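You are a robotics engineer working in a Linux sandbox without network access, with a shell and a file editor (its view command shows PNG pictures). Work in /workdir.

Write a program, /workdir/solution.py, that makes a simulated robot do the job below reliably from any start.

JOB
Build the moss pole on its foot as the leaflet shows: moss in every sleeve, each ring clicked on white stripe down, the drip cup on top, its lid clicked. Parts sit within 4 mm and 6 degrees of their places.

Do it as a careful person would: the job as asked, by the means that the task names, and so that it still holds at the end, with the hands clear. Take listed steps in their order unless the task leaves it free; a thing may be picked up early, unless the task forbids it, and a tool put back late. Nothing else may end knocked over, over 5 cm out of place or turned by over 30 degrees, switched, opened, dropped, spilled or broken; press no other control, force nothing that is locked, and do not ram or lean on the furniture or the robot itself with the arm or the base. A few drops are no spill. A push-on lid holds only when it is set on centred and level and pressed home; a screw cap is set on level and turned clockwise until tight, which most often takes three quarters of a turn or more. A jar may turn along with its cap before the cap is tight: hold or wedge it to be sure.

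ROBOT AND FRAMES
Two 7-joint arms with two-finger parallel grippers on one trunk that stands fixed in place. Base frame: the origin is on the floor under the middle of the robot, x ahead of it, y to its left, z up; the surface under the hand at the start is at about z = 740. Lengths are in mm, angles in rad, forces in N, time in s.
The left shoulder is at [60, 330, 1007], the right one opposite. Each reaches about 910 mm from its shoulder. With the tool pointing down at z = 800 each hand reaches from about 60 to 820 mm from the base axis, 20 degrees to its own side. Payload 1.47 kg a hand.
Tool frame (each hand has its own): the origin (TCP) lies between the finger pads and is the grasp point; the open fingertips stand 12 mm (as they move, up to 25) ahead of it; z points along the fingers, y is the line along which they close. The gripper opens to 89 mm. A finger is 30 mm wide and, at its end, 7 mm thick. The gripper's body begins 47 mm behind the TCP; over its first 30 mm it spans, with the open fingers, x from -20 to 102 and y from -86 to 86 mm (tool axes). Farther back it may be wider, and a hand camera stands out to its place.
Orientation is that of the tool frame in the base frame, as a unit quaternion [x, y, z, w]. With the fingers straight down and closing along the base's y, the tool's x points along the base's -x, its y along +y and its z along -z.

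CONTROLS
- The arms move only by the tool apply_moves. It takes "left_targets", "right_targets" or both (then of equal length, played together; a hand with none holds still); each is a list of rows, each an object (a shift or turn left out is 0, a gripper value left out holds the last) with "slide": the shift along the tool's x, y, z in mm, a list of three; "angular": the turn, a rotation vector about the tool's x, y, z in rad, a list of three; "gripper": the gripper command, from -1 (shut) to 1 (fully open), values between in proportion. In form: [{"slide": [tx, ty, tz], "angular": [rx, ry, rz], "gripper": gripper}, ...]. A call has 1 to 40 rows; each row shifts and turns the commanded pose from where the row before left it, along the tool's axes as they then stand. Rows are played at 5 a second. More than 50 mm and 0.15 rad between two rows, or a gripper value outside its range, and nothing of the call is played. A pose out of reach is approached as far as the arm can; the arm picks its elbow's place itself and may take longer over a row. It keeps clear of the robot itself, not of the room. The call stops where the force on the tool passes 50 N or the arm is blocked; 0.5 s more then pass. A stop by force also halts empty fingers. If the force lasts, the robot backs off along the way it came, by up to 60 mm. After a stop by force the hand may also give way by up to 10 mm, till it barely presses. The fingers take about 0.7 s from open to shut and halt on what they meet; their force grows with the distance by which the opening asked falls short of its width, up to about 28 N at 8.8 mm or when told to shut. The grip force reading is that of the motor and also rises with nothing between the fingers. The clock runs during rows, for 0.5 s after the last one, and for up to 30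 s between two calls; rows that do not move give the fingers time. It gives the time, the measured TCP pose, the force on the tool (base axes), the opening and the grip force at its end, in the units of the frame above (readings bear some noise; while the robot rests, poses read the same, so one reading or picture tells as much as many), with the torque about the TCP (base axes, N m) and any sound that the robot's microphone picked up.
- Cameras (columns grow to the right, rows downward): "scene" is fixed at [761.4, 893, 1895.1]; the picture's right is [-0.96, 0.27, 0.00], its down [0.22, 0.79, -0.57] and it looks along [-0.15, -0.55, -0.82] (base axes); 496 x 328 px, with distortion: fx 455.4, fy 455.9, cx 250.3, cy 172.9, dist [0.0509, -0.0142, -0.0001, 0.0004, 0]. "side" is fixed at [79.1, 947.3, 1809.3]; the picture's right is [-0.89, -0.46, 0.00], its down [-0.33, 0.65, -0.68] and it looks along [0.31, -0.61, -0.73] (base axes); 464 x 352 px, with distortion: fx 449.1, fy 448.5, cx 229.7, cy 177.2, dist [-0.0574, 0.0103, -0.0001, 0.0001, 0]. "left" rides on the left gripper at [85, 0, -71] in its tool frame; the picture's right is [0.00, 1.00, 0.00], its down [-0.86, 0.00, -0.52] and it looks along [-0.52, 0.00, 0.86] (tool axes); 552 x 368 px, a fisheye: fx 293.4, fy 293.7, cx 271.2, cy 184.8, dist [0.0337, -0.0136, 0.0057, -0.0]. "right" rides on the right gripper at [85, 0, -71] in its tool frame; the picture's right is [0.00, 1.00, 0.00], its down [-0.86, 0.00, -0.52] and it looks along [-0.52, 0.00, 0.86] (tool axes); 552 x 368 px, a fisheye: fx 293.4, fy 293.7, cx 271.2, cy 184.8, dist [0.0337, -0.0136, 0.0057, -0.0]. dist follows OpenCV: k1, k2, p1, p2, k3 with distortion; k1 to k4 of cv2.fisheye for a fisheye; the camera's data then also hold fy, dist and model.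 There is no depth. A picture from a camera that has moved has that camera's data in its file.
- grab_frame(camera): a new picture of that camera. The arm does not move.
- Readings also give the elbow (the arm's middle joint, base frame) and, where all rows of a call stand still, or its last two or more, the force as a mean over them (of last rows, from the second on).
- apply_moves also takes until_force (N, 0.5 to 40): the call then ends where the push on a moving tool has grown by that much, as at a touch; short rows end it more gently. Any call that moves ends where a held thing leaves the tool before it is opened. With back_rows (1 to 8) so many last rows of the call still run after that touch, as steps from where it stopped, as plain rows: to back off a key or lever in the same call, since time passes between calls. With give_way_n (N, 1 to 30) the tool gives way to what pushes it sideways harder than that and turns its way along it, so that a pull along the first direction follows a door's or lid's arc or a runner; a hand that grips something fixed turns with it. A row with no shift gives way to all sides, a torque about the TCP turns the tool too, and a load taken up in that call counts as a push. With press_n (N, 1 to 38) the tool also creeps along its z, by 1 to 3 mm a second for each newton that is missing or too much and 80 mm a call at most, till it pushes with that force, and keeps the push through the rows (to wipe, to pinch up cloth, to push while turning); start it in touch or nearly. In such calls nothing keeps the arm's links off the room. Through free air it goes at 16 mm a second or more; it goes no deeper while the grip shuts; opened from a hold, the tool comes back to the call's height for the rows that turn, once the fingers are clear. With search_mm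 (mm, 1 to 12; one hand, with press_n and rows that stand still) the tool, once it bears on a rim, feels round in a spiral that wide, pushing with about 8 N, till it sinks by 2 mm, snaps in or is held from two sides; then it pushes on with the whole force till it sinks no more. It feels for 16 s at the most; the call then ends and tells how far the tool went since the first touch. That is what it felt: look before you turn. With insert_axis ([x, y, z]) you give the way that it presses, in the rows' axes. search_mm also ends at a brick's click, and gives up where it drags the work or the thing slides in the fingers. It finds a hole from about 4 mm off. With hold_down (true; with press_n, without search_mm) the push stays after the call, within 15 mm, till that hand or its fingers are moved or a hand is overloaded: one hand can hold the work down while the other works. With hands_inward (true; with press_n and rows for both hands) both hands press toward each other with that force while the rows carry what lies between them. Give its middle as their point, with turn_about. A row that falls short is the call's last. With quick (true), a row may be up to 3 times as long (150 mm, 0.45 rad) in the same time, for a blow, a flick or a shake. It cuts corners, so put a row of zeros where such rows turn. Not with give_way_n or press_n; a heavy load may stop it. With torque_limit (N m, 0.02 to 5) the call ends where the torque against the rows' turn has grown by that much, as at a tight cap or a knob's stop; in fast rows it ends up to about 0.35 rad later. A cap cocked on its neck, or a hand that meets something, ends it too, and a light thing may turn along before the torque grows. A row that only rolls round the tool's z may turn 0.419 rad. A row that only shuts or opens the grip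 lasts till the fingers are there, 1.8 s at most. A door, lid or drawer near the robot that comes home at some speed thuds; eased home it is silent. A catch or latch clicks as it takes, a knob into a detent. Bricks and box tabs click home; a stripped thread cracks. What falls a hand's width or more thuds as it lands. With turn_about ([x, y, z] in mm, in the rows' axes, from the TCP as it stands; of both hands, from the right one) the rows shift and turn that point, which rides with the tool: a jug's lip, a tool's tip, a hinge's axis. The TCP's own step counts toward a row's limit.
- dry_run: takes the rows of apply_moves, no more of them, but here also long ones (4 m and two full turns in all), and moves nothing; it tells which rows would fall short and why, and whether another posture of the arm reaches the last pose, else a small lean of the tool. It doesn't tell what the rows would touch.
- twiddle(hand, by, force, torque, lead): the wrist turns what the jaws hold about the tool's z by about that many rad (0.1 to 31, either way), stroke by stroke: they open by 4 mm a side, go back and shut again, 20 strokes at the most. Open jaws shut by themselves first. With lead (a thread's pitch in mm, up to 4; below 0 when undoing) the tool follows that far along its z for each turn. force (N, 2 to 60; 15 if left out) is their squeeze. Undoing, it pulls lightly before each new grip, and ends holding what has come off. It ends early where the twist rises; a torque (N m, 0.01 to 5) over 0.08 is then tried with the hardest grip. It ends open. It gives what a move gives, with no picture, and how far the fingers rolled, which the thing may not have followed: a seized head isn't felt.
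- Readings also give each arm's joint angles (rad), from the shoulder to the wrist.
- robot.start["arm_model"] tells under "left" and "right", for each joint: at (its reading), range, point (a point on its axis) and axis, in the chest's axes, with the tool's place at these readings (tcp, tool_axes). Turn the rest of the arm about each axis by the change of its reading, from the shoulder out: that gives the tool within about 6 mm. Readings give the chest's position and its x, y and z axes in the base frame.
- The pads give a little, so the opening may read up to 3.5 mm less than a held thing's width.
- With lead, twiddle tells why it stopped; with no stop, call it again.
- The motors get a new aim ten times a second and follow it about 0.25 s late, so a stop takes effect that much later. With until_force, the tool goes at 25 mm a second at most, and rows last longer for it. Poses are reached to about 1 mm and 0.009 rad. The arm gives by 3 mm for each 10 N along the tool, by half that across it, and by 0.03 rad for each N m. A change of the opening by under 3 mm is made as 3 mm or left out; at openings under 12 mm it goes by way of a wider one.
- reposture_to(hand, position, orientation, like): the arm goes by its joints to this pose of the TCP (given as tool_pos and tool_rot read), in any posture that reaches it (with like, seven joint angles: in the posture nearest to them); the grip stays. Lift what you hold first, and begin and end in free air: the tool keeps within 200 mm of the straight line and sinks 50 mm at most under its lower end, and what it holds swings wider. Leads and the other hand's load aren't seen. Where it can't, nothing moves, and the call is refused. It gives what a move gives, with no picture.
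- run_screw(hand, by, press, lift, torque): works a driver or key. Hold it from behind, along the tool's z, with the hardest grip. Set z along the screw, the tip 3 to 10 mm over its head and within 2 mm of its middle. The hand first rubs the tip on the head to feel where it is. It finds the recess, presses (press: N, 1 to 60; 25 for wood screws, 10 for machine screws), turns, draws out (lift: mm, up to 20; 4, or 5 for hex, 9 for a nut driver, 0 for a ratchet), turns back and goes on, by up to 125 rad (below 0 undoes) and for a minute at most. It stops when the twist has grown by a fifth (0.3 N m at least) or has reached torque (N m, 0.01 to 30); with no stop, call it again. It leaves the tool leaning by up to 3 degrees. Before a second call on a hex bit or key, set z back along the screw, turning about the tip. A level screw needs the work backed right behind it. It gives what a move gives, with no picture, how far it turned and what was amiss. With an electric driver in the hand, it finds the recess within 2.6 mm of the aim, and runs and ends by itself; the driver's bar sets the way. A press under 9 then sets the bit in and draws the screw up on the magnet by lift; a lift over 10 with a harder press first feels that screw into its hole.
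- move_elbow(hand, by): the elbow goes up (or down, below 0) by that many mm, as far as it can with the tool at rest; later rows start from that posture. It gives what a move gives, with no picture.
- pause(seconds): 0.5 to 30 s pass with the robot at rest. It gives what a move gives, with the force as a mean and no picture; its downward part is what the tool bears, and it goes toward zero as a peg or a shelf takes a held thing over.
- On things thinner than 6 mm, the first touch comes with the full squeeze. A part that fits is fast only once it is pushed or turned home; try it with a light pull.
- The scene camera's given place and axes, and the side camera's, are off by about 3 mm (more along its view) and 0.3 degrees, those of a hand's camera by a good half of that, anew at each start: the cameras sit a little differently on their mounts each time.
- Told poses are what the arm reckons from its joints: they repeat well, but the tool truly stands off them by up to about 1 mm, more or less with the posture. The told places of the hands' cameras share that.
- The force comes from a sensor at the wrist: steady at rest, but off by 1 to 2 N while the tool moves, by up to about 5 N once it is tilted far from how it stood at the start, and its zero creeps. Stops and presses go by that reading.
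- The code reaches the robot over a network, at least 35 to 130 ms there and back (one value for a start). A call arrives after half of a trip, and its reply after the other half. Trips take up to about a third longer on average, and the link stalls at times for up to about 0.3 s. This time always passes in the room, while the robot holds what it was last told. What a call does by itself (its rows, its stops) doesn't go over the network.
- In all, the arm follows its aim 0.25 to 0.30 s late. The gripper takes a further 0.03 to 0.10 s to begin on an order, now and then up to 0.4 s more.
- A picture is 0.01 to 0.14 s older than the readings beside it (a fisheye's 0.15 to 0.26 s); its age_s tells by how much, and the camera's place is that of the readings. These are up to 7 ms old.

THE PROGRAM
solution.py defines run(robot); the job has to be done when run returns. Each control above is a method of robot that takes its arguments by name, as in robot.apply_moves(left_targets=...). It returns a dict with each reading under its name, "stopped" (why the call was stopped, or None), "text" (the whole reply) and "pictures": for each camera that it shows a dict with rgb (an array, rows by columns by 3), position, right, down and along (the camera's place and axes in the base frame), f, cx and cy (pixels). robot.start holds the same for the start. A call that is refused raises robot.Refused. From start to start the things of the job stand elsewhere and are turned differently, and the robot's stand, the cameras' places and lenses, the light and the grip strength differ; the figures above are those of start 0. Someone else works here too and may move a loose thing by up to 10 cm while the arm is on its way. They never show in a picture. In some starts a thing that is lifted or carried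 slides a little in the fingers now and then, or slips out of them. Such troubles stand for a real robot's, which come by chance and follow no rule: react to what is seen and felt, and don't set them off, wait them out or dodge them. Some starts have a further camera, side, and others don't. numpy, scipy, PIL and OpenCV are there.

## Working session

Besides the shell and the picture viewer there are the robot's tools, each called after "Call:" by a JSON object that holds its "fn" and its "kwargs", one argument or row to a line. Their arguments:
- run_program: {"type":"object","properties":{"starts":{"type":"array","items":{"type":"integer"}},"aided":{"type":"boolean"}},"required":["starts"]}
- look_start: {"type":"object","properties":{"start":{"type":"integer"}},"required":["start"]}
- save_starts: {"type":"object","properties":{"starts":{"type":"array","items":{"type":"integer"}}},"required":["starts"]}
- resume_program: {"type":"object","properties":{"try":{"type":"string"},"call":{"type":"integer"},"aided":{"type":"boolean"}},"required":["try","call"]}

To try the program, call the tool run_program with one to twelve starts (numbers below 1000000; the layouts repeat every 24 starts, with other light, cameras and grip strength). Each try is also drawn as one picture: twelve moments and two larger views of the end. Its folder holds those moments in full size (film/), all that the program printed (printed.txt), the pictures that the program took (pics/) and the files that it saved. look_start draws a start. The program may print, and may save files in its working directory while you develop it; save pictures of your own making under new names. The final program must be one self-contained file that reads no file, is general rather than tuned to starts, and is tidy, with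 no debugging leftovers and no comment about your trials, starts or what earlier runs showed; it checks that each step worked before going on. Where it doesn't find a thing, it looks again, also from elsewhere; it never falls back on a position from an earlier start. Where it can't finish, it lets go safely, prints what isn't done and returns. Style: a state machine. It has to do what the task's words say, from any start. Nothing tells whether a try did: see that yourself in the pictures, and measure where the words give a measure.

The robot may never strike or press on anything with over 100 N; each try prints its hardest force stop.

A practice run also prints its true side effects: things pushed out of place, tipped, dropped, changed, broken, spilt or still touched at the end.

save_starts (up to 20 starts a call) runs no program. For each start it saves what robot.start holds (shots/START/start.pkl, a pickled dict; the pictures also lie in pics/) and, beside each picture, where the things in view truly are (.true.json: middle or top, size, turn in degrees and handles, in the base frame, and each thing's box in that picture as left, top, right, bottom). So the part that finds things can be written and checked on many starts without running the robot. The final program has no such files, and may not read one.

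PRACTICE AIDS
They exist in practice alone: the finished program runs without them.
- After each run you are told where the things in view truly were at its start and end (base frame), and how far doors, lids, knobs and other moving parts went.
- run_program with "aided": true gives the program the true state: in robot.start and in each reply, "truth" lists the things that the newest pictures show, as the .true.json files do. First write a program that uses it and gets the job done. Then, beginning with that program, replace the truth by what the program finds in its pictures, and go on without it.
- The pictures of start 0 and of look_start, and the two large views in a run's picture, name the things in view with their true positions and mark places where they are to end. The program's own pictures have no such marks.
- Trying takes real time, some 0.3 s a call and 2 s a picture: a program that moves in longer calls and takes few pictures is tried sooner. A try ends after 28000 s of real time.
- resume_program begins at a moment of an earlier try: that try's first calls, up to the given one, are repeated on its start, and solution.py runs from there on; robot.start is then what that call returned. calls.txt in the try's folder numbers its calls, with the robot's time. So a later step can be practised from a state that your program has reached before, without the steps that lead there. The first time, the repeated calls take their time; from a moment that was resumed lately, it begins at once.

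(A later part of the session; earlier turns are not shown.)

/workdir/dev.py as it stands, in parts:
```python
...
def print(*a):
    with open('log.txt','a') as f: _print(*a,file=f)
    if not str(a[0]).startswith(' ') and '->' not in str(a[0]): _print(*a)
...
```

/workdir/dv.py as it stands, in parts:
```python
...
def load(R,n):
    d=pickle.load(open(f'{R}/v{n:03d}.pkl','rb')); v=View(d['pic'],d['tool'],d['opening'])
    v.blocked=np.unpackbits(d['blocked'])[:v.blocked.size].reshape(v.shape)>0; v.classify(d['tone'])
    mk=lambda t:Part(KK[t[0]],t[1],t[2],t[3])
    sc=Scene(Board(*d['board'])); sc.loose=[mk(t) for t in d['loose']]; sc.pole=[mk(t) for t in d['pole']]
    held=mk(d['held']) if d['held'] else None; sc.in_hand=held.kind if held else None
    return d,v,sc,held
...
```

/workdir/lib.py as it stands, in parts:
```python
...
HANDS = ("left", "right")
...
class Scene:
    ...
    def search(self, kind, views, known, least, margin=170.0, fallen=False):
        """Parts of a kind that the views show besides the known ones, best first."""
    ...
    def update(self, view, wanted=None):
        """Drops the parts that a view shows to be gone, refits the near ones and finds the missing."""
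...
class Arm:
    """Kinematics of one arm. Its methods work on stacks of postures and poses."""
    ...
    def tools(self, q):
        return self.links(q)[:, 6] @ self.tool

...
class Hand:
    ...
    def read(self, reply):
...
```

```bash
cd /workdir; cat > t_ref.py <<'E'
from dv import *
import re
rows=[]
for R in sorted(glob.glob('runs/01[123]_*')):
    s=int(R.split('start')[1]); st=pickle.load(open(f'shots/{s}/start.pkl','rb')); A={h:Arm(st,h) for h in HANDS}
    L=open(R+'/log.txt').read().split('\n')
    for i,l in enumerate(L):
        m=re.match(r'\s+reposture (\w+) False (\[.*?\]) (\[.*?\]) (\[.*?\])',l)
        if m:
            nxt=next(x for x in L[i:] if '->' in x).split()[2]
            q=np.array(eval(m[3])); rows.append((s,m[1],nxt,q+eval(m[4]),q,A[m[1]],L[i-1].strip()[:50]))
def stats(arm,a,b):
    sh=np.linspace(0,1,41)[:,None]; T=arm.tools(a+sh*(b-a)); p=T[:,:3,3]
    sw=np.linalg.norm(p-p[0]-sh*(p[-1]-p[0]),axis=1).max(); sink=min(p[0,2],p[-1,2])-p[:,2].min()
    tilt=np.degrees(np.arccos(-T[:,2,2])); rel=np.degrees(np.arccos(np.clip(T[:,:3,2]@T[0,:3,2],-1,1)))
    return sw,sink,tilt[0],tilt[-1],tilt.max(),rel.max()
if __name__=='__main__':
  from collections import Counter
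  print(Counter((r[2].split('->')[0],r[6]) for r in rows))
  last=None
  for s,h,n,a,b,arm,why in rows:
    key=(s,n,tuple(a.round(1)))
    if key!=last: c=0
    last=key; c+=1
    if c<=2: print(s,h[0],n[:9],a.round(1),b.round(1),'sw%.0f sink%.0f t0 %.0f t1 %.0f tmax %.0f rel %.0f'%stats(arm,a,b))
E
python t_ref.py
```

```text
Counter({('carry', 'refused it found no way there; nothing moved'): 200, ('set_down', 'refused it found no way there; nothing moved'): 111})
3 r carry->SE [ 1.  -0.4 -1.2  2.4  2.7 -1.1  0.1] [ 0.9 -0.5 -0.9  2.3  1.4  0.2 -0.7] sw130 sink5 t0 10 t1 74 tmax 74 rel 83
3 r carry->SE [ 1.  -0.4 -1.2  2.4  2.7 -1.1  0. ] [ 0.4 -0.8 -0.4  2.6  1.2  0.2 -0.5] sw138 sink9 t0 9 t1 74 tmax 74 rel 82
3 r carry->SE [ 1.  -0.4 -1.2  2.4  2.7 -1.1  0. ] [ 0.7 -0.5 -0.7  2.2  1.1  0.2 -0.4] sw156 sink3 t0 9 t1 74 tmax 74 rel 83
3 r carry->SE [ 1.  -0.4 -1.2  2.4  2.7 -1.1  0.1] [ 0.2 -0.8 -0.3  2.5  1.1  0.4 -0.2] sw163 sink5 t0 9 t1 74 tmax 77 rel 85
3 r carry->SE [ 1.  -0.4 -1.2  2.4  2.7 -1.1  0.1] [ 0.9 -0.5 -0.9  2.3  1.4  0.2 -0.7] sw129 sink5 t0 10 t1 74 tmax 74 rel 83
3 r carry->SE [ 1.  -0.4 -1.   2.3  2.1 -0.5 -0.3] [ 0.9 -0.5 -0.9  2.3  1.4  0.2 -0.7] sw35 sink0 t0 43 t1 74 tmax 74 rel 44
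3 r carry->SE [ 1.  -0.4 -1.   2.3  2.1 -0.5 -0.3] [ 0.9 -0.5 -0.9  2.3  1.6  0.  -0.6] sw20 sink0 t0 44 t1 69 tmax 69 rel 34
3 r carry->SE [ 0.9 -0.4 -1.   2.3  2.1 -0.5 -0.3] [ 0.8 -0.5 -0.7  2.1  1.   0.6 -0.7] sw90 sink0 t0 43 t1 75 tmax 78 rel 59
3 r carry->SE [ 1.  -0.4 -1.   2.3  2.1 -0.5 -0.3] [ 0.6 -0.9 -0.5  2.4  0.5  1.1 -1.1] sw166 sink0 t0 43 t1 57 tmax 80 rel 69
3 r carry->SE [ 1.  -0.4 -1.   2.3  2.1 -0.5 -0.3] [ 0.9 -0.5 -0.6  2.   0.6  1.1 -1.1] sw168 sink0 t0 43 t1 57 tmax 79 rel 67
3 r carry->SE [ 0.9 -0.4 -1.   2.3  2.1 -0.5 -0.3] [ 1.1 -0.4 -1.   2.1  1.1  0.6 -1.1] sw86 sink0 t0 44 t1 73 tmax 75 rel 62
3 r carry->SE [ 1.  -0.4 -1.   2.3  2.1 -0.5 -0.3] [ 1.  -0.4 -1.   2.2  1.6  0.1 -0.7] sw24 sink0 t0 43 t1 70 tmax 70 rel 36
3 r carry->SE [ 1.  -0.4 -1.   2.3  2.1 -0.5 -0.3] [ 1.2 -0.4 -1.   1.9  0.6  1.2 -1.5] sw170 sink0 t0 44 t1 53 tmax 76 rel 70
3 r carry->SE [ 0.9 -0.4 -1.   2.3  2.1 -0.5 -0.3] [ 1.4 -0.4 -1.2  2.   1.1  0.7 -1.2] sw94 sink0 t0 43 t1 73 tmax 75 rel 65
3 r carry->SE [ 0.9 -0.4 -1.   2.3  2.1 -0.5 -0.3] [ 1.3 -0.3 -1.2  1.8  1.   0.7 -1.1] sw108 sink0 t0 43 t1 73 tmax 79 rel 65
3 r carry->SE [ 1.  -0.4 -1.   2.3  2.1 -0.5 -0.3] [ 0.8 -0.6 -0.7  2.3  1.   0.6 -1.1] sw95 sink0 t0 43 t1 73 tmax 76 rel 65
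3 r carry->SE [ 1.  -0.4 -1.   2.3  2.1 -0.5 -0.3] [ 0.8 -0.6 -0.6  2.2  0.9  0.7 -1. ] sw109 sink0 t0 43 t1 73 tmax 79 rel 64
3 r carry->SE [ 0.9 -0.4 -1.   2.3  2.1 -0.5 -0.3] [ 1.3 -0.2 -1.2  1.7  1.   0.9 -0.9] sw129 sink0 t0 43 t1 73 tmax 82 rel 65
3 r carry->SE [ 1.  -0.4 -1.   2.3  2.1 -0.5 -0.3] [ 0.8 -0.6 -0.6  2.   0.8  0.8 -0.8] sw129 sink0 t0 43 t1 73 tmax 83 rel 65
3 r carry->SE [ 0.9 -0.4 -1.   2.3  2.1 -0.5 -0.3] [ 0.6 -0.4 -0.7  2.3  1.7  0.1 -0.7] sw20 sink0 t0 43 t1 73 tmax 73 rel 35
3 r carry->SE [ 1.  -0.4 -1.   2.3  2.1 -0.5 -0.3] [ 0.3 -0.5 -0.4  2.2  1.3  0.6 -1.1] sw77 sink0 t0 43 t1 78 tmax 80 rel 55
3 r carry->SE [ 0.9 -0.4 -1.   2.3  2.1 -0.5 -0.3] [-0.1 -0.5 -0.   2.2  1.   1.2 -1.5] sw162 sink0 t0 44 t1 56 tmax 80 rel 57
3 r carry->SE [ 1.  -0.4 -1.   2.3  2.1 -0.5 -0.3] [ 0.1 -0.9 -0.3  2.5  1.1  0.6 -0.9] sw88 sink0 t0 43 t1 78 tmax 83 rel 55
3 r carry->SE [ 1.  -0.4 -1.   2.3  2.1 -0.5 -0.3] [ 0.4 -0.1 -0.5  1.8  1.5  0.7 -1.2] sw86 sink0 t0 43 t1 78 tmax 80 rel 55
3 r carry->SE [ 0.9 -0.4 -1.   2.3  2.1 -0.5 -0.3] [ 0.8 -0.6 -0.6  2.1  0.6  1.  -0.9] sw163 sink0 t0 44 t1 59 tmax 80 rel 67
3 r carry->SE [ 1.  -0.4 -1.   2.3  2.1 -0.5 -0.3] [ 0.7 -0.5 -0.6  2.   0.9  0.7 -0.4] sw108 sink0 t0 43 t1 76 tmax 82 rel 60
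3 r carry->SE [ 0.9 -0.4 -1.   2.3  2.1 -0.5 -0.3] [ 0.5 -1.  -0.5  2.6  0.9  0.5 -0.5] sw85 sink0 t0 43 t1 76 tmax 80 rel 60
3 r set_down- [ 1.  -0.4 -1.   2.3  2.1 -0.5 -0.3] [ 1.8 -0.2 -1.8  2.2  0.3  0.9 -1.8] sw143 sink0 t0 43 t1 26 tmax 58 rel 54
3 r set_down- [ 0.9 -0.4 -1.   2.3  2.1 -0.5 -0.3] [ 1.2 -0.4 -1.2  2.3  1.6 -0.1 -0.7] sw11 sink0 t0 43 t1 56 tmax 56 rel 19
3 r set_down- [ 1.  -0.4 -1.   2.3  2.1 -0.5 -0.3] [ 1.4 -0.3 -1.4  2.2  1.2  0.2 -1. ] sw42 sink0 t0 44 t1 57 tmax 59 rel 34
3 r set_down- [ 0.9 -0.4 -1.   2.3  2.1 -0.5 -0.3] [ 1.6 -0.3 -1.6  2.2  0.7  0.6 -1.4] sw89 sink0 t0 43 t1 46 tmax 58 rel 46
3 r set_down- [ 1.  -0.4 -1.   2.3  2.1 -0.5 -0.3] [ 1.8 -0.2 -1.8  2.2  0.3  0.9 -1.8] sw143 sink0 t0 43 t1 26 tmax 58 rel 54
3 r set_down- [ 1.  -0.4 -1.   2.3  2.1 -0.5 -0.3] [ 1.8 -0.2 -1.8  2.2  0.3  0.9 -1.8] sw142 sink0 t0 43 t1 26 tmax 58 rel 54
3 r set_down- [ 0.7 -0.7 -0.7  2.6  1.7 -0.3 -0.7] [ 1.8 -0.2 -1.8  2.2  0.3  0.9 -1.8] sw98 sink0 t0 56 t1 26 tmax 60 rel 58
3 r set_down- [ 0.7 -0.7 -0.7  2.6  1.7 -0.3 -0.7] [ 1.8 -0.2 -1.8  2.2  0.3  0.9 -1.8] sw98 sink0 t0 56 t1 26 tmax 60 rel 58
10 l carry->AI [ 0.2  0.4  0.8  1.7 -0.3  1.1  2.1] [-0.9 -0.3  1.7  2.3  0.4  0.9  1. ] sw85 sink0 t0 0 t1 0 tmax 8 rel 8
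10 l carry->AI [-0.1  0.2  1.   1.8 -0.1  1.1  1.8] [-0.9 -0.3  1.7  2.3  0.4  0.9  1. ] sw50 sink0 t0 6 t1 0 tmax 8 rel 6
10 l carry->AI [-0.1  0.2  1.   1.8 -0.1  1.1  1.8] [-0.9 -0.3  1.7  2.3  0.4  0.9  1. ] sw50 sink0 t0 6 t1 0 tmax 8 rel 6
10 l carry->AI [-0.3  0.1  1.1  1.9  0.   1.   1.6] [-0.9 -0.3  1.7  2.3  0.4  0.9  1. ] sw29 sink0 t0 9 t1 0 tmax 9 rel 9
10 l carry->AI [-0.3  0.1  1.1  1.9  0.   1.   1.6] [-0.9 -0.3  1.7  2.3  0.4  0.9  1. ] sw29 sink0 t0 9 t1 0 tmax 9 rel 9
10 r carry->AI [-0.8 -0.3  1.8  2.   0.3  1.1  1.9] [-0.1  0.4  1.3  1.4 -0.4  1.7  2. ] sw80 sink0 t0 1 t1 1 tmax 5 rel 5
10 r carry->AI [-0.6 -0.1  1.7  1.8  0.2  1.2  1.9] [-0.1  0.4  1.3  1.4 -0.4  1.7  2. ] sw46 sink0 t0 3 t1 1 tmax 4 rel 4
10 r carry->AI [-0.6 -0.1  1.7  1.8  0.2  1.2  1.9] [-0.1  0.4  1.3  1.4 -0.4  1.7  2. ] sw46 sink0 t0 3 t1 1 tmax 4 rel 4
4 r carry->AI [ 1.3  0.5 -0.7  1.6  0.4  1.2  1.8] [ 2.2 -0.3 -1.4  1.6 -0.3  1.6  1.1] sw96 sink0 t0 1 t1 1 tmax 8 rel 8
6 l carry->AI [-1.2 -0.4  2.   2.   0.4  1.   0.1] [-0.2  0.4  1.1  1.7 -0.4  1.2  0.2] sw103 sink0 t0 1 t1 1 tmax 9 rel 9
6 l carry->AI [-0.9 -0.2  1.8  2.   0.2  1.   0.2] [-0.2  0.4  1.1  1.7 -0.4  1.2  0.2] sw58 sink0 t0 6 t1 1 tmax 9 rel 6
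6 l carry->AI [-0.9 -0.2  1.8  2.   0.2  1.   0.2] [-0.2  0.4  1.1  1.7 -0.4  1.2  0.2] sw58 sink0 t0 6 t1 1 tmax 9 rel 6
6 l carry->AI [-0.8 -0.   1.6  1.9  0.1  1.1  0.2] [-0.2  0.4  1.1  1.7 -0.4  1.2  0.2] sw33 sink0 t0 9 t1 1 tmax 9 rel 8
6 l carry->AI [-0.8 -0.   1.6  1.9  0.1  1.1  0.2] [-0.2  0.4  1.1  1.7 -0.4  1.2  0.2] sw33 sink0 t0 9 t1 1 tmax 9 rel 8
6 r carry->AI [-1.9 -0.4  1.4  2.4 -2.7 -0.9 -0. ] [-1.3  0.   1.4  2.  -1.5  0.3 -0.7] sw87 sink0 t0 1 t1 68 tmax 68 rel 69
6 r carry->AI [-1.9 -0.4  1.4  2.3 -2.7 -0.9 -0. ] [-1.  -0.   1.1  1.5 -0.7  0.6 -1.6] sw178 sink0 t0 0 t1 68 tmax 81 rel 80
6 r carry->AI [-1.9 -0.4  1.4  2.3 -2.7 -0.9 -0. ] [-1.2 -0.1  1.2  1.9 -1.   0.2 -1.2] sw110 sink0 t0 1 t1 68 tmax 70 rel 69
6 r carry->AI [-1.9 -0.4  1.4  2.4 -2.7 -0.9 -0. ] [ 0.  -0.4  0.1  2.1 -0.8  0.4 -1.4] sw149 sink0 t0 0 t1 68 tmax 76 rel 76
6 r carry->AI [-0.6 -0.4  0.3  2.5 -2.  -0.4 -0.5] [-0.6  0.4  1.3  1.6 -0.4  1.5 -1.4] sw173 sink0 t0 49 t1 0 tmax 63 rel 49
6 r carry->AI [-0.6 -0.4  0.3  2.5 -2.  -0.4 -0.5] [-0.6  0.4  1.3  1.6 -0.4  1.5 -1.4] sw173 sink0 t0 49 t1 0 tmax 63 rel 49
6 r carry->AI [-0.6 -0.2  0.5  2.3 -1.6  0.1 -0.8] [-0.6  0.4  1.3  1.6 -0.4  1.5 -1.4] sw96 sink7 t0 62 t1 0 tmax 63 rel 62
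6 r carry->AI [-0.6 -0.2  0.5  2.3 -1.6  0.1 -0.8] [-0.6  0.4  1.3  1.6 -0.4  1.5 -1.4] sw96 sink7 t0 62 t1 0 tmax 63 rel 62
7 r carry->AI [ 1.5  0.8 -0.7  1.1  0.6  1.2  2.7] [ 2.2 -0.3 -1.4  1.8 -0.1  1.4  1.6] sw128 sink0 t0 11 t1 11 tmax 15 rel 11
7 l carry->AI [ 1.8 -0.3 -1.8  2.  -0.3  1.1  1.1] [ 1.9  0.4 -1.4  1.4  0.4  1.6  0.9] sw95 sink0 t0 0 t1 1 tmax 5 rel 5
7 l carry->AI [ 1.8 -0.1 -1.7  1.9 -0.2  1.2  1.1] [ 1.9  0.4 -1.4  1.4  0.4  1.6  0.9] sw56 sink0 t0 3 t1 1 tmax 5 rel 2
7 l carry->AI [ 1.8 -0.1 -1.7  1.9 -0.2  1.2  1.1] [ 1.9  0.4 -1.4  1.4  0.4  1.6  0.9] sw56 sink0 t0 3 t1 1 tmax 5 rel 2
7 l carry->AI [-0.6 -0.2  1.6  2.2  0.3  0.9 -0.3] [-0.   0.4  1.2  1.1 -0.4  1.9 -0.6] sw89 sink0 t0 0 t1 2 tmax 4 rel 4
9 l carry->AI [ 0.4  0.8  0.8  1.1 -0.5  1.4  1.4] [-0.7 -0.3  1.7  2.2  0.4  0.9  2.1] sw175 sink0 t0 1 t1 1 tmax 16 rel 17
9 l carry->AI [ 0.2  0.5  1.   1.4 -0.3  1.3  1.5] [-0.7 -0.3  1.7  2.2  0.4  0.9  2.1] sw109 sink0 t0 13 t1 1 tmax 16 rel 13
9 l carry->AI [ 0.2  0.5  1.   1.4 -0.3  1.3  1.5] [-0.7 -0.3  1.7  2.2  0.4  0.9  2.1] sw109 sink0 t0 13 t1 1 tmax 16 rel 13
13 l carry->AI [ 2.3 -0.2 -1.7  2.1 -0.3  1.   0.5] [ 1.6  0.6 -0.8  1.7  0.4  1.  -0.4] sw102 sink0 t0 0 t1 0 tmax 10 rel 10
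13 l carry->AI [-0.9 -0.3  2.   2.1  0.4  0.9  0.8] [ 0.2  0.5  1.   1.6 -0.4  1.3 -0.1] sw121 sink0 t0 0 t1 0 tmax 11 rel 11
13 l carry->AI [-0.9 -0.3  2.   2.1  0.4  1.   0.8] [ 0.2  0.5  1.   1.6 -0.4  1.3 -0.1] sw121 sink0 t0 0 t1 0 tmax 11 rel 11
13 l carry->AI [-0.7 -0.1  1.8  2.   0.2  1.   0.6] [ 0.2  0.5  1.   1.6 -0.4  1.3 -0.1] sw71 sink0 t0 8 t1 0 tmax 11 rel 8
13 l carry->AI [-0.7 -0.1  1.8  2.   0.2  1.   0.6] [ 0.2  0.5  1.   1.6 -0.4  1.3 -0.1] sw71 sink0 t0 8 t1 0 tmax 11 rel 8
13 r carry->SE [ 0.7 -0.6 -0.9  2.7  2.6 -1.   2.1] [ 0.8 -0.6 -0.6  2.4  1.2  0.2  1. ] sw134 sink0 t0 1 t1 70 tmax 70 rel 71
13 r carry->SE [ 0.7 -0.6 -0.7  2.6  1.9 -0.4  1.5] [ 0.7 -0.9 -0.4  2.2  0.3  1.2  0.6] sw180 sink0 t0 50 t1 48 tmax 81 rel 60
13 r carry->SE [ 0.7 -0.6 -0.7  2.6  1.9 -0.4  1.5] [ 0.5 -0.8 -0.3  2.   0.5  1.   1.2] sw150 sink0 t0 50 t1 64 tmax 85 rel 55
13 r set_down- [ 0.7 -0.6 -0.7  2.6  1.9 -0.4  1.5] [ 0.2 -0.6 -0.   2.4  1.5 -0.   1. ] sw30 sink0 t0 50 t1 71 tmax 71 rel 23
13 r set_down- [ 0.7 -0.6 -0.7  2.6  1.9 -0.4  1.5] [-0.2 -0.5  0.6  2.3  1.1  0.3  0.5] sw114 sink0 t0 50 t1 60 tmax 72 rel 26
16 l carry->AI [-0.9 -0.3  1.9  2.2  0.4  0.9 -1.1] [ 0.3  0.6  0.8  1.6 -0.4  1.1 -0.4] sw143 sink0 t0 1 t1 0 tmax 14 rel 14
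16 l carry->AI [-0.9 -0.3  1.8  2.2  0.4  0.9 -1.1] [ 0.3  0.6  0.8  1.6 -0.4  1.1 -0.4] sw142 sink0 t0 0 t1 0 tmax 14 rel 14
16 l carry->AI [-0.6 -0.1  1.6  2.   0.2  1.  -1. ] [ 0.3  0.6  0.8  1.6 -0.4  1.1 -0.4] sw80 sink0 t0 10 t1 0 tmax 14 rel 10
16 l carry->AI [-0.6 -0.1  1.6  2.   0.2  1.  -1. ] [ 0.3  0.6  0.8  1.6 -0.4  1.1 -0.4] sw80 sink0 t0 10 t1 0 tmax 14 rel 10
17 r carry->SE [-1.9 -0.3  1.5  2.3 -2.7 -0.9  0.7] [-1.1  0.   1.4  1.9 -1.5  0.3 -0.3] sw90 sink0 t0 0 t1 70 tmax 70 rel 70
17 r carry->SE [-1.9 -0.4  1.5  2.3 -2.7 -0.9  0.7] [-1.  -0.1  1.2  1.9 -1.   0.2 -0.7] sw114 sink0 t0 0 t1 70 tmax 72 rel 72
17 r carry->SE [-1.9 -0.3  1.5  2.3 -2.7 -0.9  0.7] [ 0.1 -0.4  0.2  2.1 -0.7  0.4 -1. ] sw154 sink0 t0 0 t1 70 tmax 78 rel 78
17 r carry->SE [-1.9 -0.3  1.5  2.3 -2.7 -0.9  0.7] [-0.8 -0.1  1.1  1.7 -0.7  0.4 -1. ] sw146 sink0 t0 0 t1 70 tmax 76 rel 76
17 r carry->SE [-1.9 -0.4  1.5  2.3 -2.7 -0.9  0.7] [ 0.1 -0.4  0.2  2.2 -1.1  0.2 -0.7] sw121 sink0 t0 0 t1 70 tmax 74 rel 73
17 r carry->SE [-1.5 -0.2  1.4  2.1 -2.  -0.3  0.1] [-1.1  0.   1.4  1.9 -1.5  0.3 -0.3] sw26 sink0 t0 50 t1 70 tmax 70 rel 22
17 r carry->SE [-1.5 -0.2  1.4  2.1 -2.  -0.3  0.2] [-1.2 -0.   1.4  2.  -1.6  0.1 -0.2] sw14 sink0 t0 51 t1 69 tmax 69 rel 20
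17 r carry->SE [-1.5 -0.2  1.5  2.1 -2.  -0.3  0.2] [-1.   0.1  1.4  1.8 -1.2  0.6 -0.5] sw60 sink0 t0 50 t1 63 tmax 70 rel 22
17 r carry->SE [-1.5 -0.2  1.5  2.1 -2.  -0.3  0.2] [-0.7  0.2  1.3  1.7 -0.8  1.  -0.9] sw131 sink0 t0 50 t1 36 tmax 69 rel 22
17 r carry->SE [-1.5 -0.2  1.4  2.1 -2.  -0.3  0.2] [-1.   0.1  1.4  1.7 -1.   0.6 -0.7] sw74 sink0 t0 51 t1 63 tmax 73 rel 25
17 r carry->SE [-1.5 -0.2  1.4  2.1 -2.  -0.3  0.2] [-0.9 -0.1  1.   2.  -1.   0.1 -0.8] sw33 sink0 t0 51 t1 69 tmax 70 rel 20
17 r carry->SE [-1.5 -0.2  1.5  2.1 -2.  -0.3  0.2] [-1.2 -0.   1.4  2.  -1.6  0.1  0.5] sw14 sink0 t0 50 t1 69 tmax 69 rel 19
17 r carry->SE [-1.5 -0.2  1.4  2.1 -2.  -0.3  0.2] [-0.8  0.1  1.4  1.8 -1.2  0.6  0.9] sw60 sink0 t0 50 t1 63 tmax 70 rel 21
17 r carry->SE [-1.5 -0.2  1.5  2.1 -2.  -0.3  0.2] [-0.7  0.1  1.3  1.5 -1.   0.8  0.6] sw103 sink0 t0 50 t1 63 tmax 78 rel 29
17 r carry->SE [-1.5 -0.2  1.5  2.1 -2.  -0.3  0.1] [-0.9  0.1  1.4  1.7 -1.   0.6  0.7] sw73 sink0 t0 51 t1 63 tmax 73 rel 23
17 r carry->SE [-1.5 -0.2  1.5  2.1 -2.  -0.3  0.2] [-0.5  0.2  1.4  1.7 -0.8  1.   1.3] sw132 sink0 t0 50 t1 37 tmax 70 rel 21
17 r carry->SE [-1.5 -0.2  1.5  2.1 -2.  -0.3  0.2] [-1.2 -0.   1.4  2.  -1.6  0.1  0.5] sw14 sink0 t0 50 t1 69 tmax 69 rel 19
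17 r carry->SE [-1.5 -0.2  1.4  2.1 -2.  -0.3  0.2] [-0.8  0.1  1.4  1.8 -1.2  0.6  0.9] sw60 sink0 t0 50 t1 63 tmax 70 rel 21
17 r carry->SE [-1.5 -0.2  1.5  2.1 -2.  -0.3  0.2] [-0.5  0.2  1.4  1.7 -0.8  1.   1.3] sw132 sink0 t0 50 t1 37 tmax 70 rel 21
17 r carry->SE [-1.5 -0.2  1.4  2.1 -2.  -0.4  0.2] [-1.2 -0.   1.4  1.9 -1.6  0.1 -0.2] sw16 sink0 t0 50 t1 70 tmax 70 rel 21
17 r carry->SE [-1.5 -0.2  1.5  2.1 -2.  -0.3  0.2] [-0.9  0.1  1.3  1.8 -1.2  0.6 -0.6] sw63 sink0 t0 50 t1 64 tmax 71 rel 23
17 r carry->SE [-1.5 -0.2  1.5  2.1 -2.  -0.3  0.1] [-0.6  0.3  1.2  1.6 -0.8  1.1 -1.1] sw140 sink0 t0 50 t1 36 tmax 71 rel 23
17 r carry->SE [-1.5 -0.2  1.4  2.1 -2.  -0.3  0.2] [-0.4  0.4  1.2  1.  -1.2  1.2 -1.1] sw178 sink0 t0 51 t1 64 tmax 89 rel 41
17 r carry->SE [-1.5 -0.2  1.5  2.1 -2.  -0.3  0.2] [-0.9 -0.1  1.   2.  -1.   0.1 -0.8] sw34 sink0 t0 50 t1 70 tmax 70 rel 21
17 r carry->SE [-1.5 -0.2  1.4  2.1 -2.  -0.3  0.2] [-0.6 -0.1  0.8  1.6 -0.5  0.4 -1.4] sw88 sink0 t0 50 t1 70 tmax 78 rel 29
17 r carry->SE [-1.5 -0.2  1.5  2.1 -2.  -0.3  0.2] [-0.6 -0.4  0.8  1.5 -0.2  0.8 -1.5] sw126 sink0 t0 50 t1 64 tmax 80 rel 37
17 r carry->SE [-1.5 -0.2  1.4  2.1 -2.  -0.4  0.2] [-1.2 -0.   1.4  1.9 -1.6  0.1 -0.2] sw16 sink0 t0 50 t1 70 tmax 70 rel 21
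17 r carry->SE [-1.5 -0.2  1.4  2.1 -2.  -0.3  0.2] [-0.6  0.1  1.4  1.  -0.8  1.2  0.3] sw176 sink0 t0 51 t1 64 tmax 90 rel 42
17 r carry->SE [-1.5 -0.2  1.5  2.1 -2.  -0.3  0.2] [-0.8  0.1  1.4  1.6 -1.1  0.7  0.8] sw78 sink0 t0 51 t1 64 tmax 74 rel 25
17 r carry->SE [-1.5 -0.2  1.4  2.1 -2.  -0.3  0.2] [-1.2 -0.   1.4  2.  -1.6  0.1  0.6] sw15 sink0 t0 50 t1 70 tmax 70 rel 20
17 r carry->SE [-1.5 -0.2  1.5  2.1 -2.  -0.3  0.2] [-0.8  0.1  1.3  1.8 -1.2  0.6  1. ] sw63 sink0 t0 50 t1 64 tmax 71 rel 22
17 r carry->SE [-1.5 -0.2  1.5  2.1 -2.  -0.3  0.2] [-0.8  0.1  1.4  1.6 -1.1  0.7  0.8] sw78 sink0 t0 51 t1 64 tmax 74 rel 25
17 r carry->SE [-1.5 -0.2  1.4  2.1 -2.  -0.3  0.2] [-1.2 -0.   1.4  2.  -1.6  0.1  0.6] sw15 sink0 t0 50 t1 70 tmax 70 rel 20
17 r carry->SE [-1.5 -0.2  1.4  2.1 -2.  -0.3  0.2] [-0.4  0.3  1.3  1.6 -0.8  1.1  1.5] sw140 sink0 t0 50 t1 37 tmax 71 rel 22
17 r carry->SE [-1.5 -0.2  1.5  2.1 -2.  -0.3  0.2] [-0.8  0.1  1.3  1.8 -1.2  0.6  1. ] sw63 sink0 t0 50 t1 64 tmax 71 rel 22
17 r carry->SE [-1.5 -0.2  1.5  2.1 -2.  -0.3  0.2] [-0.6  0.3  1.3  1.  -0.9  0.9 -1.4] sw149 sink0 t0 50 t1 71 tmax 88 rel 39
17 r carry->SE [-1.5 -0.2  1.4  2.1 -2.  -0.3  0.2] [-0.6 -0.1  0.8  1.8 -0.6  0.2 -1.3] sw59 sink0 t0 50 t1 71 tmax 74 rel 25
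17 r carry->SE [-1.5 -0.2  1.4  2.1 -2.  -0.3  0.1] [-0.6 -0.3  1.   1.5 -0.   1.2 -1.8] sw172 sink0 t0 51 t1 37 tmax 76 rel 36
17 r carry->SE [-1.5 -0.2  1.5  2.1 -2.  -0.4  0.2] [-0.4 -0.4  0.8  2.  -0.1  0.8 -1.7] sw119 sink0 t0 50 t1 37 tmax 68 rel 26
17 r carry->SE [-1.5 -0.2  1.4  2.1 -2.  -0.3  0.2] [-0.5 -0.4  0.8  1.8 -0.   1.  -1.7] sw142 sink0 t0 50 t1 37 tmax 72 rel 31
17 r carry->SE [-1.5 -0.2  1.5  2.1 -2.  -0.3  0.2] [-0.6 -0.4  1.   1.6  0.   1.2  1.1] sw176 sink0 t0 50 t1 37 tmax 76 rel 34
17 r carry->SE [-1.5 -0.2  1.5  2.1 -2.  -0.3  0.2] [-0.7  0.2  1.3  1.6 -1.1  0.7  1. ] sw83 sink0 t0 50 t1 65 tmax 75 rel 26
17 r carry->SE [-1.5 -0.2  1.4  2.1 -2.  -0.4  0.2] [-0.2  0.3  1.2  1.4 -0.8  1.2  1.6] sw173 sink0 t0 50 t1 37 tmax 76 rel 28
17 r carry->SE [-1.5 -0.2  1.5  2.1 -2.  -0.3  0.2] [-0.5  0.2  1.3  1.4 -1.1  0.9  0.8] sw117 sink0 t0 50 t1 65 tmax 81 rel 32
17 r carry->SE [-1.5 -0.2  1.5  2.1 -2.  -0.4  0.2] [-1.1 -0.   1.4  1.9 -1.6  0.1  0.7] sw16 sink0 t0 50 t1 71 tmax 71 rel 21
17 r carry->SE [-1.5 -0.2  1.5  2.1 -2.  -0.4  0.2] [-1.1 -0.   1.4  1.9 -1.6  0.1  0.7] sw16 sink0 t0 50 t1 71 tmax 71 rel 21
17 r carry->SE [-1.5 -0.2  1.5  2.1 -2.  -0.3  0.2] [-0.7  0.2  1.3  1.6 -1.1  0.7  1. ] sw83 sink0 t0 50 t1 65 tmax 75 rel 26
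17 r carry->SE [-1.5 -0.2  1.5  2.1 -2.  -0.3  0.2] [-0.7  0.1  1.3  1.8 -1.2  0.6  1.2] sw66 sink0 t0 50 t1 65 tmax 72 rel 23
17 r set_down- [-1.5 -0.2  1.5  2.1 -2.  -0.3  0.2] [-1.   0.   1.3  2.  -1.6  0.   0.5] sw15 sink0 t0 50 t1 66 tmax 66 rel 17
17 r set_down- [-1.5 -0.2  1.5  2.1 -2.  -0.3  0.2] [-0.   0.4  1.   1.6 -0.8  0.9  1. ] sw161 sink0 t0 50 t1 34 tmax 70 rel 20
17 r set_down- [-1.5 -0.2  1.4  2.1 -2.  -0.4  0.2] [-0.4  0.3  1.2  1.3 -0.9  0.9  0.4] sw136 sink0 t0 50 t1 60 tmax 80 rel 31
17 r set_down- [-1.5 -0.2  1.5  2.1 -2.  -0.4  0.2] [-1.   0.   1.3  2.  -1.6  0.   0.5] sw16 sink0 t0 50 t1 67 tmax 67 rel 17
17 r set_down- [-1.5 -0.2  1.5  2.1 -2.  -0.3  0.2] [-0.5  0.2  1.1  1.8 -1.3  0.4  0.9] sw66 sink0 t0 50 t1 60 tmax 67 rel 17
17 r set_down- [-1.5 -0.2  1.5  2.1 -2.  -0.3  0.2] [-0.   0.4  1.   1.6 -0.8  0.9  1.2] sw163 sink0 t0 50 t1 34 tmax 70 rel 20
17 r set_down- [-1.5 -0.2  1.4  2.1 -2.  -0.4  0.1] [-0.   0.4  1.   1.6 -0.8  0.9  1.2] sw161 sink0 t0 51 t1 34 tmax 70 rel 19
17 r set_down- [-1.5 -0.2  1.4  2.1 -2.  -0.4  0.1] [-0.   0.4  1.   1.6 -0.8  0.9  1.2] sw161 sink0 t0 50 t1 34 tmax 70 rel 20
17 r set_down- [-1.5 -0.3  1.4  2.1 -1.9 -0.4  0.1] [-0.   0.4  1.   1.6 -0.8  0.9  1.4] sw163 sink0 t0 50 t1 34 tmax 70 rel 19
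17 r set_down- [-1.5 -0.2  1.4  2.1 -1.9 -0.4  0. ] [-1.  -0.   1.3  2.  -1.6  0.   0.5] sw15 sink0 t0 50 t1 66 tmax 66 rel 17
17 r set_down- [-1.5 -0.3  1.4  2.1 -1.9 -0.4  0.1] [-0.   0.4  1.   1.6 -0.8  0.9  1.4] sw163 sink0 t0 50 t1 34 tmax 70 rel 19
17 r set_down- [-1.5 -0.2  1.4  2.1 -1.9 -0.4  0.1] [-0.5  0.2  1.1  1.8 -1.2  0.4  1. ] sw66 sink0 t0 50 t1 59 tmax 67 rel 17
17 r set_down- [-1.5 -0.3  1.4  2.1 -1.9 -0.4  0.1] [-0.3 -0.2  1.   1.6 -0.   1.1  0.9] sw167 sink0 t0 50 t1 34 tmax 72 rel 25
17 r set_down- [-1.5 -0.3  1.4  2.1 -1.9 -0.4  0. ] [ 0.   0.4  1.   1.6 -0.7  0.9  1.5] sw164 sink0 t0 49 t1 34 tmax 69 rel 20
17 r set_down- [-1.5 -0.3  1.4  2.1 -1.9 -0.4  0. ] [-0.6  0.2  1.2  1.6 -0.8  0.6  0.7] sw96 sink0 t0 50 t1 59 tmax 73 rel 23
17 r set_down- [-1.5 -0.3  1.4  2.1 -1.9 -0.4  0.1] [ 0.   0.4  1.   1.6 -0.7  0.9  1.5] sw164 sink0 t0 50 t1 34 tmax 70 rel 20
17 r set_down- [-1.5 -0.3  1.4  2.1 -1.9 -0.4  0.1] [ 0.   0.4  1.   1.6 -0.7  0.9  1.5] sw164 sink0 t0 50 t1 34 tmax 70 rel 20
17 r set_down- [-1.5 -0.3  1.4  2.1 -1.9 -0.4  0. ] [-1.  -0.   1.2  2.  -1.6 -0.   0.6] sw16 sink0 t0 50 t1 67 tmax 67 rel 17
17 r set_down- [-1.5 -0.3  1.4  2.1 -1.9 -0.4  0.1] [-0.3 -0.2  1.   1.6 -0.   1.1  1.1] sw169 sink0 t0 50 t1 33 tmax 73 rel 25
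17 r set_down- [-1.5 -0.3  1.4  2.1 -1.9 -0.4  0.1] [-0.5  0.2  1.1  1.8 -1.2  0.4  1.1] sw68 sink0 t0 50 t1 59 tmax 67 rel 18
17 r set_down- [-1.5 -0.3  1.4  2.1 -1.9 -0.4  0. ] [-1.  -0.   1.2  2.  -1.6 -0.   0.3] sw15 sink0 t0 50 t1 67 tmax 67 rel 17
17 r set_down- [-1.5 -0.3  1.4  2.1 -1.9 -0.4  0. ] [-0.5  0.2  1.1  1.9 -1.2  0.4  0.6] sw66 sink0 t0 50 t1 59 tmax 67 rel 17
17 r set_down- [-1.5 -0.3  1.4  2.1 -1.9 -0.4  0.1] [-0.   0.4  1.   1.6 -0.7  0.9  0.8] sw161 sink0 t0 50 t1 34 tmax 69 rel 19
17 r set_down- [-1.5 -0.3  1.4  2.1 -1.9 -0.4  0.1] [ 0.   0.4  1.   1.4 -0.7  1.   0.7] sw179 sink0 t0 50 t1 34 tmax 73 rel 23
17 r set_down- [-1.5 -0.2  1.4  2.1 -1.9 -0.4  0. ] [-0.6  0.1  1.2  1.8 -0.9  0.4  0.3] sw74 sink0 t0 50 t1 59 tmax 69 rel 19
17 r set_down- [-1.5 -0.3  1.4  2.1 -1.9 -0.4  0. ] [-0.6  0.2  1.2  1.6 -0.8  0.6  0.2] sw94 sink0 t0 50 t1 59 tmax 73 rel 23
17 r set_down- [-1.5 -0.3  1.4  2.1 -1.9 -0.4  0. ] [-0.4  0.3  1.2  1.3 -0.8  0.9  0.1] sw134 sink0 t0 50 t1 59 tmax 80 rel 30
17 r set_down- [-1.5 -0.3  1.4  2.1 -1.9 -0.4  0.1] [ 0.   0.4  0.9  1.7 -0.8  0.7  0.6] sw152 sink0 t0 50 t1 34 tmax 67 rel 19
17 r set_down- [-1.5 -0.2  1.4  2.1 -1.9 -0.4  0.1] [-0.   0.4  1.   1.6 -0.7  0.8  0.6] sw159 sink0 t0 50 t1 34 tmax 69 rel 19
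17 r set_down- [-1.5 -0.3  1.4  2.1 -1.9 -0.4  0.1] [ 0.   0.4  1.   1.4 -0.7  1.   0.5] sw178 sink0 t0 50 t1 34 tmax 73 rel 23
17 r set_down- [-1.5 -0.2  1.4  2.1 -1.9 -0.4  0. ] [-0.6  0.1  1.2  1.8 -0.9  0.4  0.2] sw74 sink0 t0 50 t1 59 tmax 69 rel 19
17 r set_down- [-1.5 -0.3  1.4  2.1 -1.9 -0.4  0. ] [-0.4  0.3  1.2  1.3 -0.8  0.8 -0.1] sw133 sink0 t0 50 t1 60 tmax 80 rel 30
17 r set_down- [-1.5 -0.3  1.4  2.1 -1.9 -0.4  0. ] [-0.6  0.2  1.2  1.6 -0.8  0.6  0. ] sw94 sink0 t0 50 t1 59 tmax 73 rel 23
```

View /workdir/runs/013_start16/film.png

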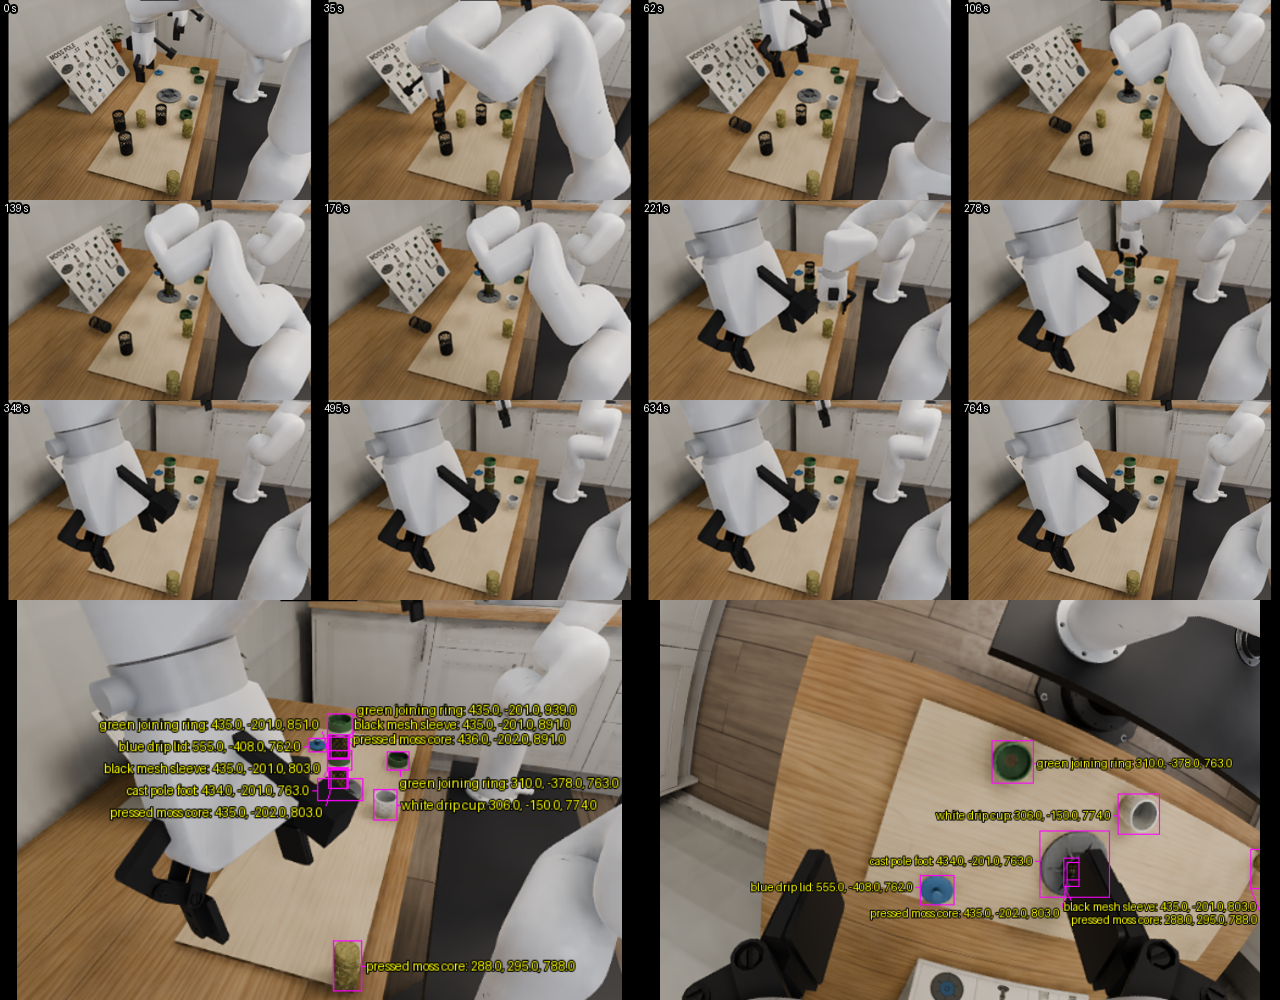

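```bash
cd /workdir; cat > t_ref2.py <<'E'
from dv import *
from t_ref import stats
import re
from collections import Counter
C=Counter()
for R in sorted(glob.glob('runs/01[123]_*')):
    s=int(R.split('start')[1]); st=pickle.load(open(f'shots/{s}/start.pkl','rb')); A={h:Arm(st,h) for h in HANDS}
    L=open(R+'/log.txt').read().split('\n'); ref=0
    for l in L:
        if 'refused' in l: ref+=1
        m=re.search(r' v(\d+) carry->AIM',l)
        if m:
            n=int(m[1]); a,b=[pickle.load(open(f'{R}/v{k:03d}.pkl','rb')) for k in (n,n+1)]
            cross=a['joints'][1]*b['joints'][1]<0; w=a['joints'][5]*b['joints'][5]<0
            C[(bool(cross),bool(w),ref>0)]+=1
            if cross or w or ref: print(s,a['hand'][0],a['held'],a['joints'].round(1),b['joints'].round(1),'ref',ref) if (ref or C[(bool(cross),bool(w),False)]<7) else None
        if '->' in l: ref=0
print(C)
E
python t_ref2.py | sed 's/None//'
```

```text
0 l  [ 0.6  0.7 -0.7  1.6  0.5  1.   1.6] [ 1.8 -0.3 -1.1  2.  -0.3  1.3  0.4] ref 0
0 l  [ 1.4  0.9 -0.6  1.4  0.6  1.   0.7] [ 2.2 -0.2 -1.4  2.  -0.2  1.2  1.4] ref 0
0 r  [ 1.7 -0.5 -1.7  2.6 -0.8  0.6  2. ] [ 1.8  0.4 -1.2  1.5  0.3  1.5  1.2] ref 0
14 r  [ 0.5  0.7  0.7  1.7 -0.5  1.   2.5] [-0.5 -0.3  1.3  2.4  0.4  0.9  2.6] ref 0
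14 r  [ 0.8  0.7  0.6  1.7 -0.5  1.   2.4] [-0.1 -0.3  0.9  2.3  0.3  1.1  2.2] ref 0
14 l  [ 1.4  0.5 -0.8  2.   0.5  0.9  1.4] [ 2.1 -0.3 -1.   1.9 -0.2  1.4  0.7] ref 0
10 l  [ 0.2  0.6  0.7  1.8 -0.5  0.9  2.2] [-0.9 -0.3  1.7  2.3  0.4  0.9  1. ] ref 6
10 r  [-1.  -0.5  2.1  2.1  0.6  0.9  1.7] [-0.1  0.4  1.3  1.4 -0.4  1.7  1.9] ref 3
4 r  [ 1.3  0.7 -0.7  1.7  0.5  1.   1.8] [ 2.2 -0.3 -1.4  1.6 -0.3  1.6  1.1] ref 1
6 l  [-1.4 -0.6  2.3  2.1  0.7  0.8 -0. ] [-0.2  0.4  1.1  1.7 -0.4  1.2  0.2] ref 5
6 r  [-2.5 -0.4  2.   2.5 -2.4 -0.6 -0.3] [-0.6  0.3  1.3  1.6 -0.3  1.5 -1.4] ref 9
7 r  [ 1.6  1.  -0.7  1.3  0.7  1.   2.6] [ 2.1 -0.3 -1.4  1.8 -0.1  1.4  1.6] ref 1
7 l  [ 2.  -0.5 -2.1  2.1 -0.6  0.8  1.3] [ 1.9  0.4 -1.3  1.4  0.3  1.6  0.9] ref 3
7 l  [-1.1 -0.5  2.1  2.3  0.6  0.7 -0.6] [-0.4  0.3  1.3  1.5 -0.3  1.6 -0.9] ref 1
9 l  [ 0.4  0.9  0.7  1.3 -0.6  1.2  1.4] [-0.7 -0.3  1.7  2.2  0.4  0.9  2.1] ref 3
13 l  [ 2.6 -0.5 -2.   2.2 -0.6  0.8  0.7] [ 1.5  0.5 -0.7  1.7  0.4  1.  -0.4] ref 1
13 l  [-1.2 -0.6  2.3  2.2  0.7  0.7  0.7] [ 0.2  0.5  1.   1.6 -0.4  1.3 -0.1] ref 5
16 l  [-1.2 -0.5  2.2  2.2  0.7  0.7 -1.3] [ 0.3  0.6  0.7  1.6 -0.4  1.1 -0.4] ref 4
Counter({(False, False, False): 122, (True, False, False): 45, (True, False, True): 11, (True, True, True): 1})
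```

```bash
cd /workdir; cat > t_x.py <<'E'
import pickle,glob,json,numpy as np
from collections import Counter
names=Counter()
for s in range(24):
    T={}
    for f in glob.glob(f'runs/0*_start{s}/v00[1-4].pkl'):
        for t in pickle.load(open(f,'rb'))['truth'] or []: T[t['name']]=t
    for f in glob.glob(f'shots/{s}/pics/*.true.json'):
        j=json.load(open(f)); j=j if isinstance(j,list) else j.get('things',j)
        for t in j: T.setdefault(t['name'],t)
    names.update(T.keys())
    b=T['moss pole kit board']; l=T.get('moss pole leaflet')
    if l:
        a=np.radians(b['yaw']+90); Rm=np.array([[np.cos(a),-np.sin(a)],[np.sin(a),np.cos(a)]])
        print(s,b['centre'][:2],((np.array(l['centre'])-b['centre'])[:2]@Rm).round(),l['yaw']-b['yaw'],end=' | ')
print(l); print(names)
st=pickle.load(open('shots/0/start.pkl','rb')); print(np.round(st['arm_model']['left']['range'],2).tolist())
E
python t_x.py; python - <<'E'
from PIL import Image
import glob
ims=[Image.open(glob.glob(f'/workdir/shots/{s}/pics/*scene.png')[0]).convert('RGB').resize((400,265)) for s in (1,2,5,8,11,13,16,20,23)]
M=Image.new('RGB',(1200,795))
for i,m in enumerate(ims): M.paste(m,(400*(i%3),265*(i//3)))
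M.save('/workdir/v/a.png')
E
```

```text
1 [480.0, -61.0] [399. -81.] -15.0 | 3 [430.0, -160.0] [ 345. -149.] -11.0 | 4 [485.0, -75.0] [339. -94.] -19.0 | 7 [424.0, -6.0] [ 363. -129.] 19.0 | 8 [480.0, -10.0] [ 370. -101.] -11.0 | 9 [380.0, -110.0] [362. -90.] -3.0 | 10 [380.0, 40.0] [300. -75.] -2.0 | 11 [386.0, 29.0] [ 363. -118.] -20.0 | 12 [383.0, 39.0] [ 330. -124.] -15.0 | 13 [380.0, -178.0] [ 297. -160.] 2.0 | 14 [380.0, -60.0] [ 309. -203.] 3.0 | 17 [430.0, 40.0] [339. -97.] 7.0 | 20 [380.0, -114.0] [ 373. -114.] -21.0 | 21 [388.0, -65.0] [ 329. -193.] 6.0 | 23 [380.0, -10.0] [ 375. -142.] 18.0 | {'name': 'moss pole leaflet', 'centre': [755.0, -152.0, 873.0], 'size': [420.0, 193.0, 265.0], 'yaw': -72.0, 'tilt': 0, 'foot_top_z': [740.0, 1005.0], 'box': [262, 111, 369, 239]}
Counter({'cast pole foot': 24, 'black mesh sleeve': 24, 'pressed moss core': 24, 'white drip cup': 24, 'green joining ring': 24, 'blue drip lid': 24, 'moss pole kit board': 24, 'moss pole leaflet': 15})
[[-3.05, 3.05], [-2.02, 2.06], [-3.05, 3.05], [-0.05, 3.16], [-3.05, 3.05], [-1.66, 3.11], [-3.05, 3.05]]
```

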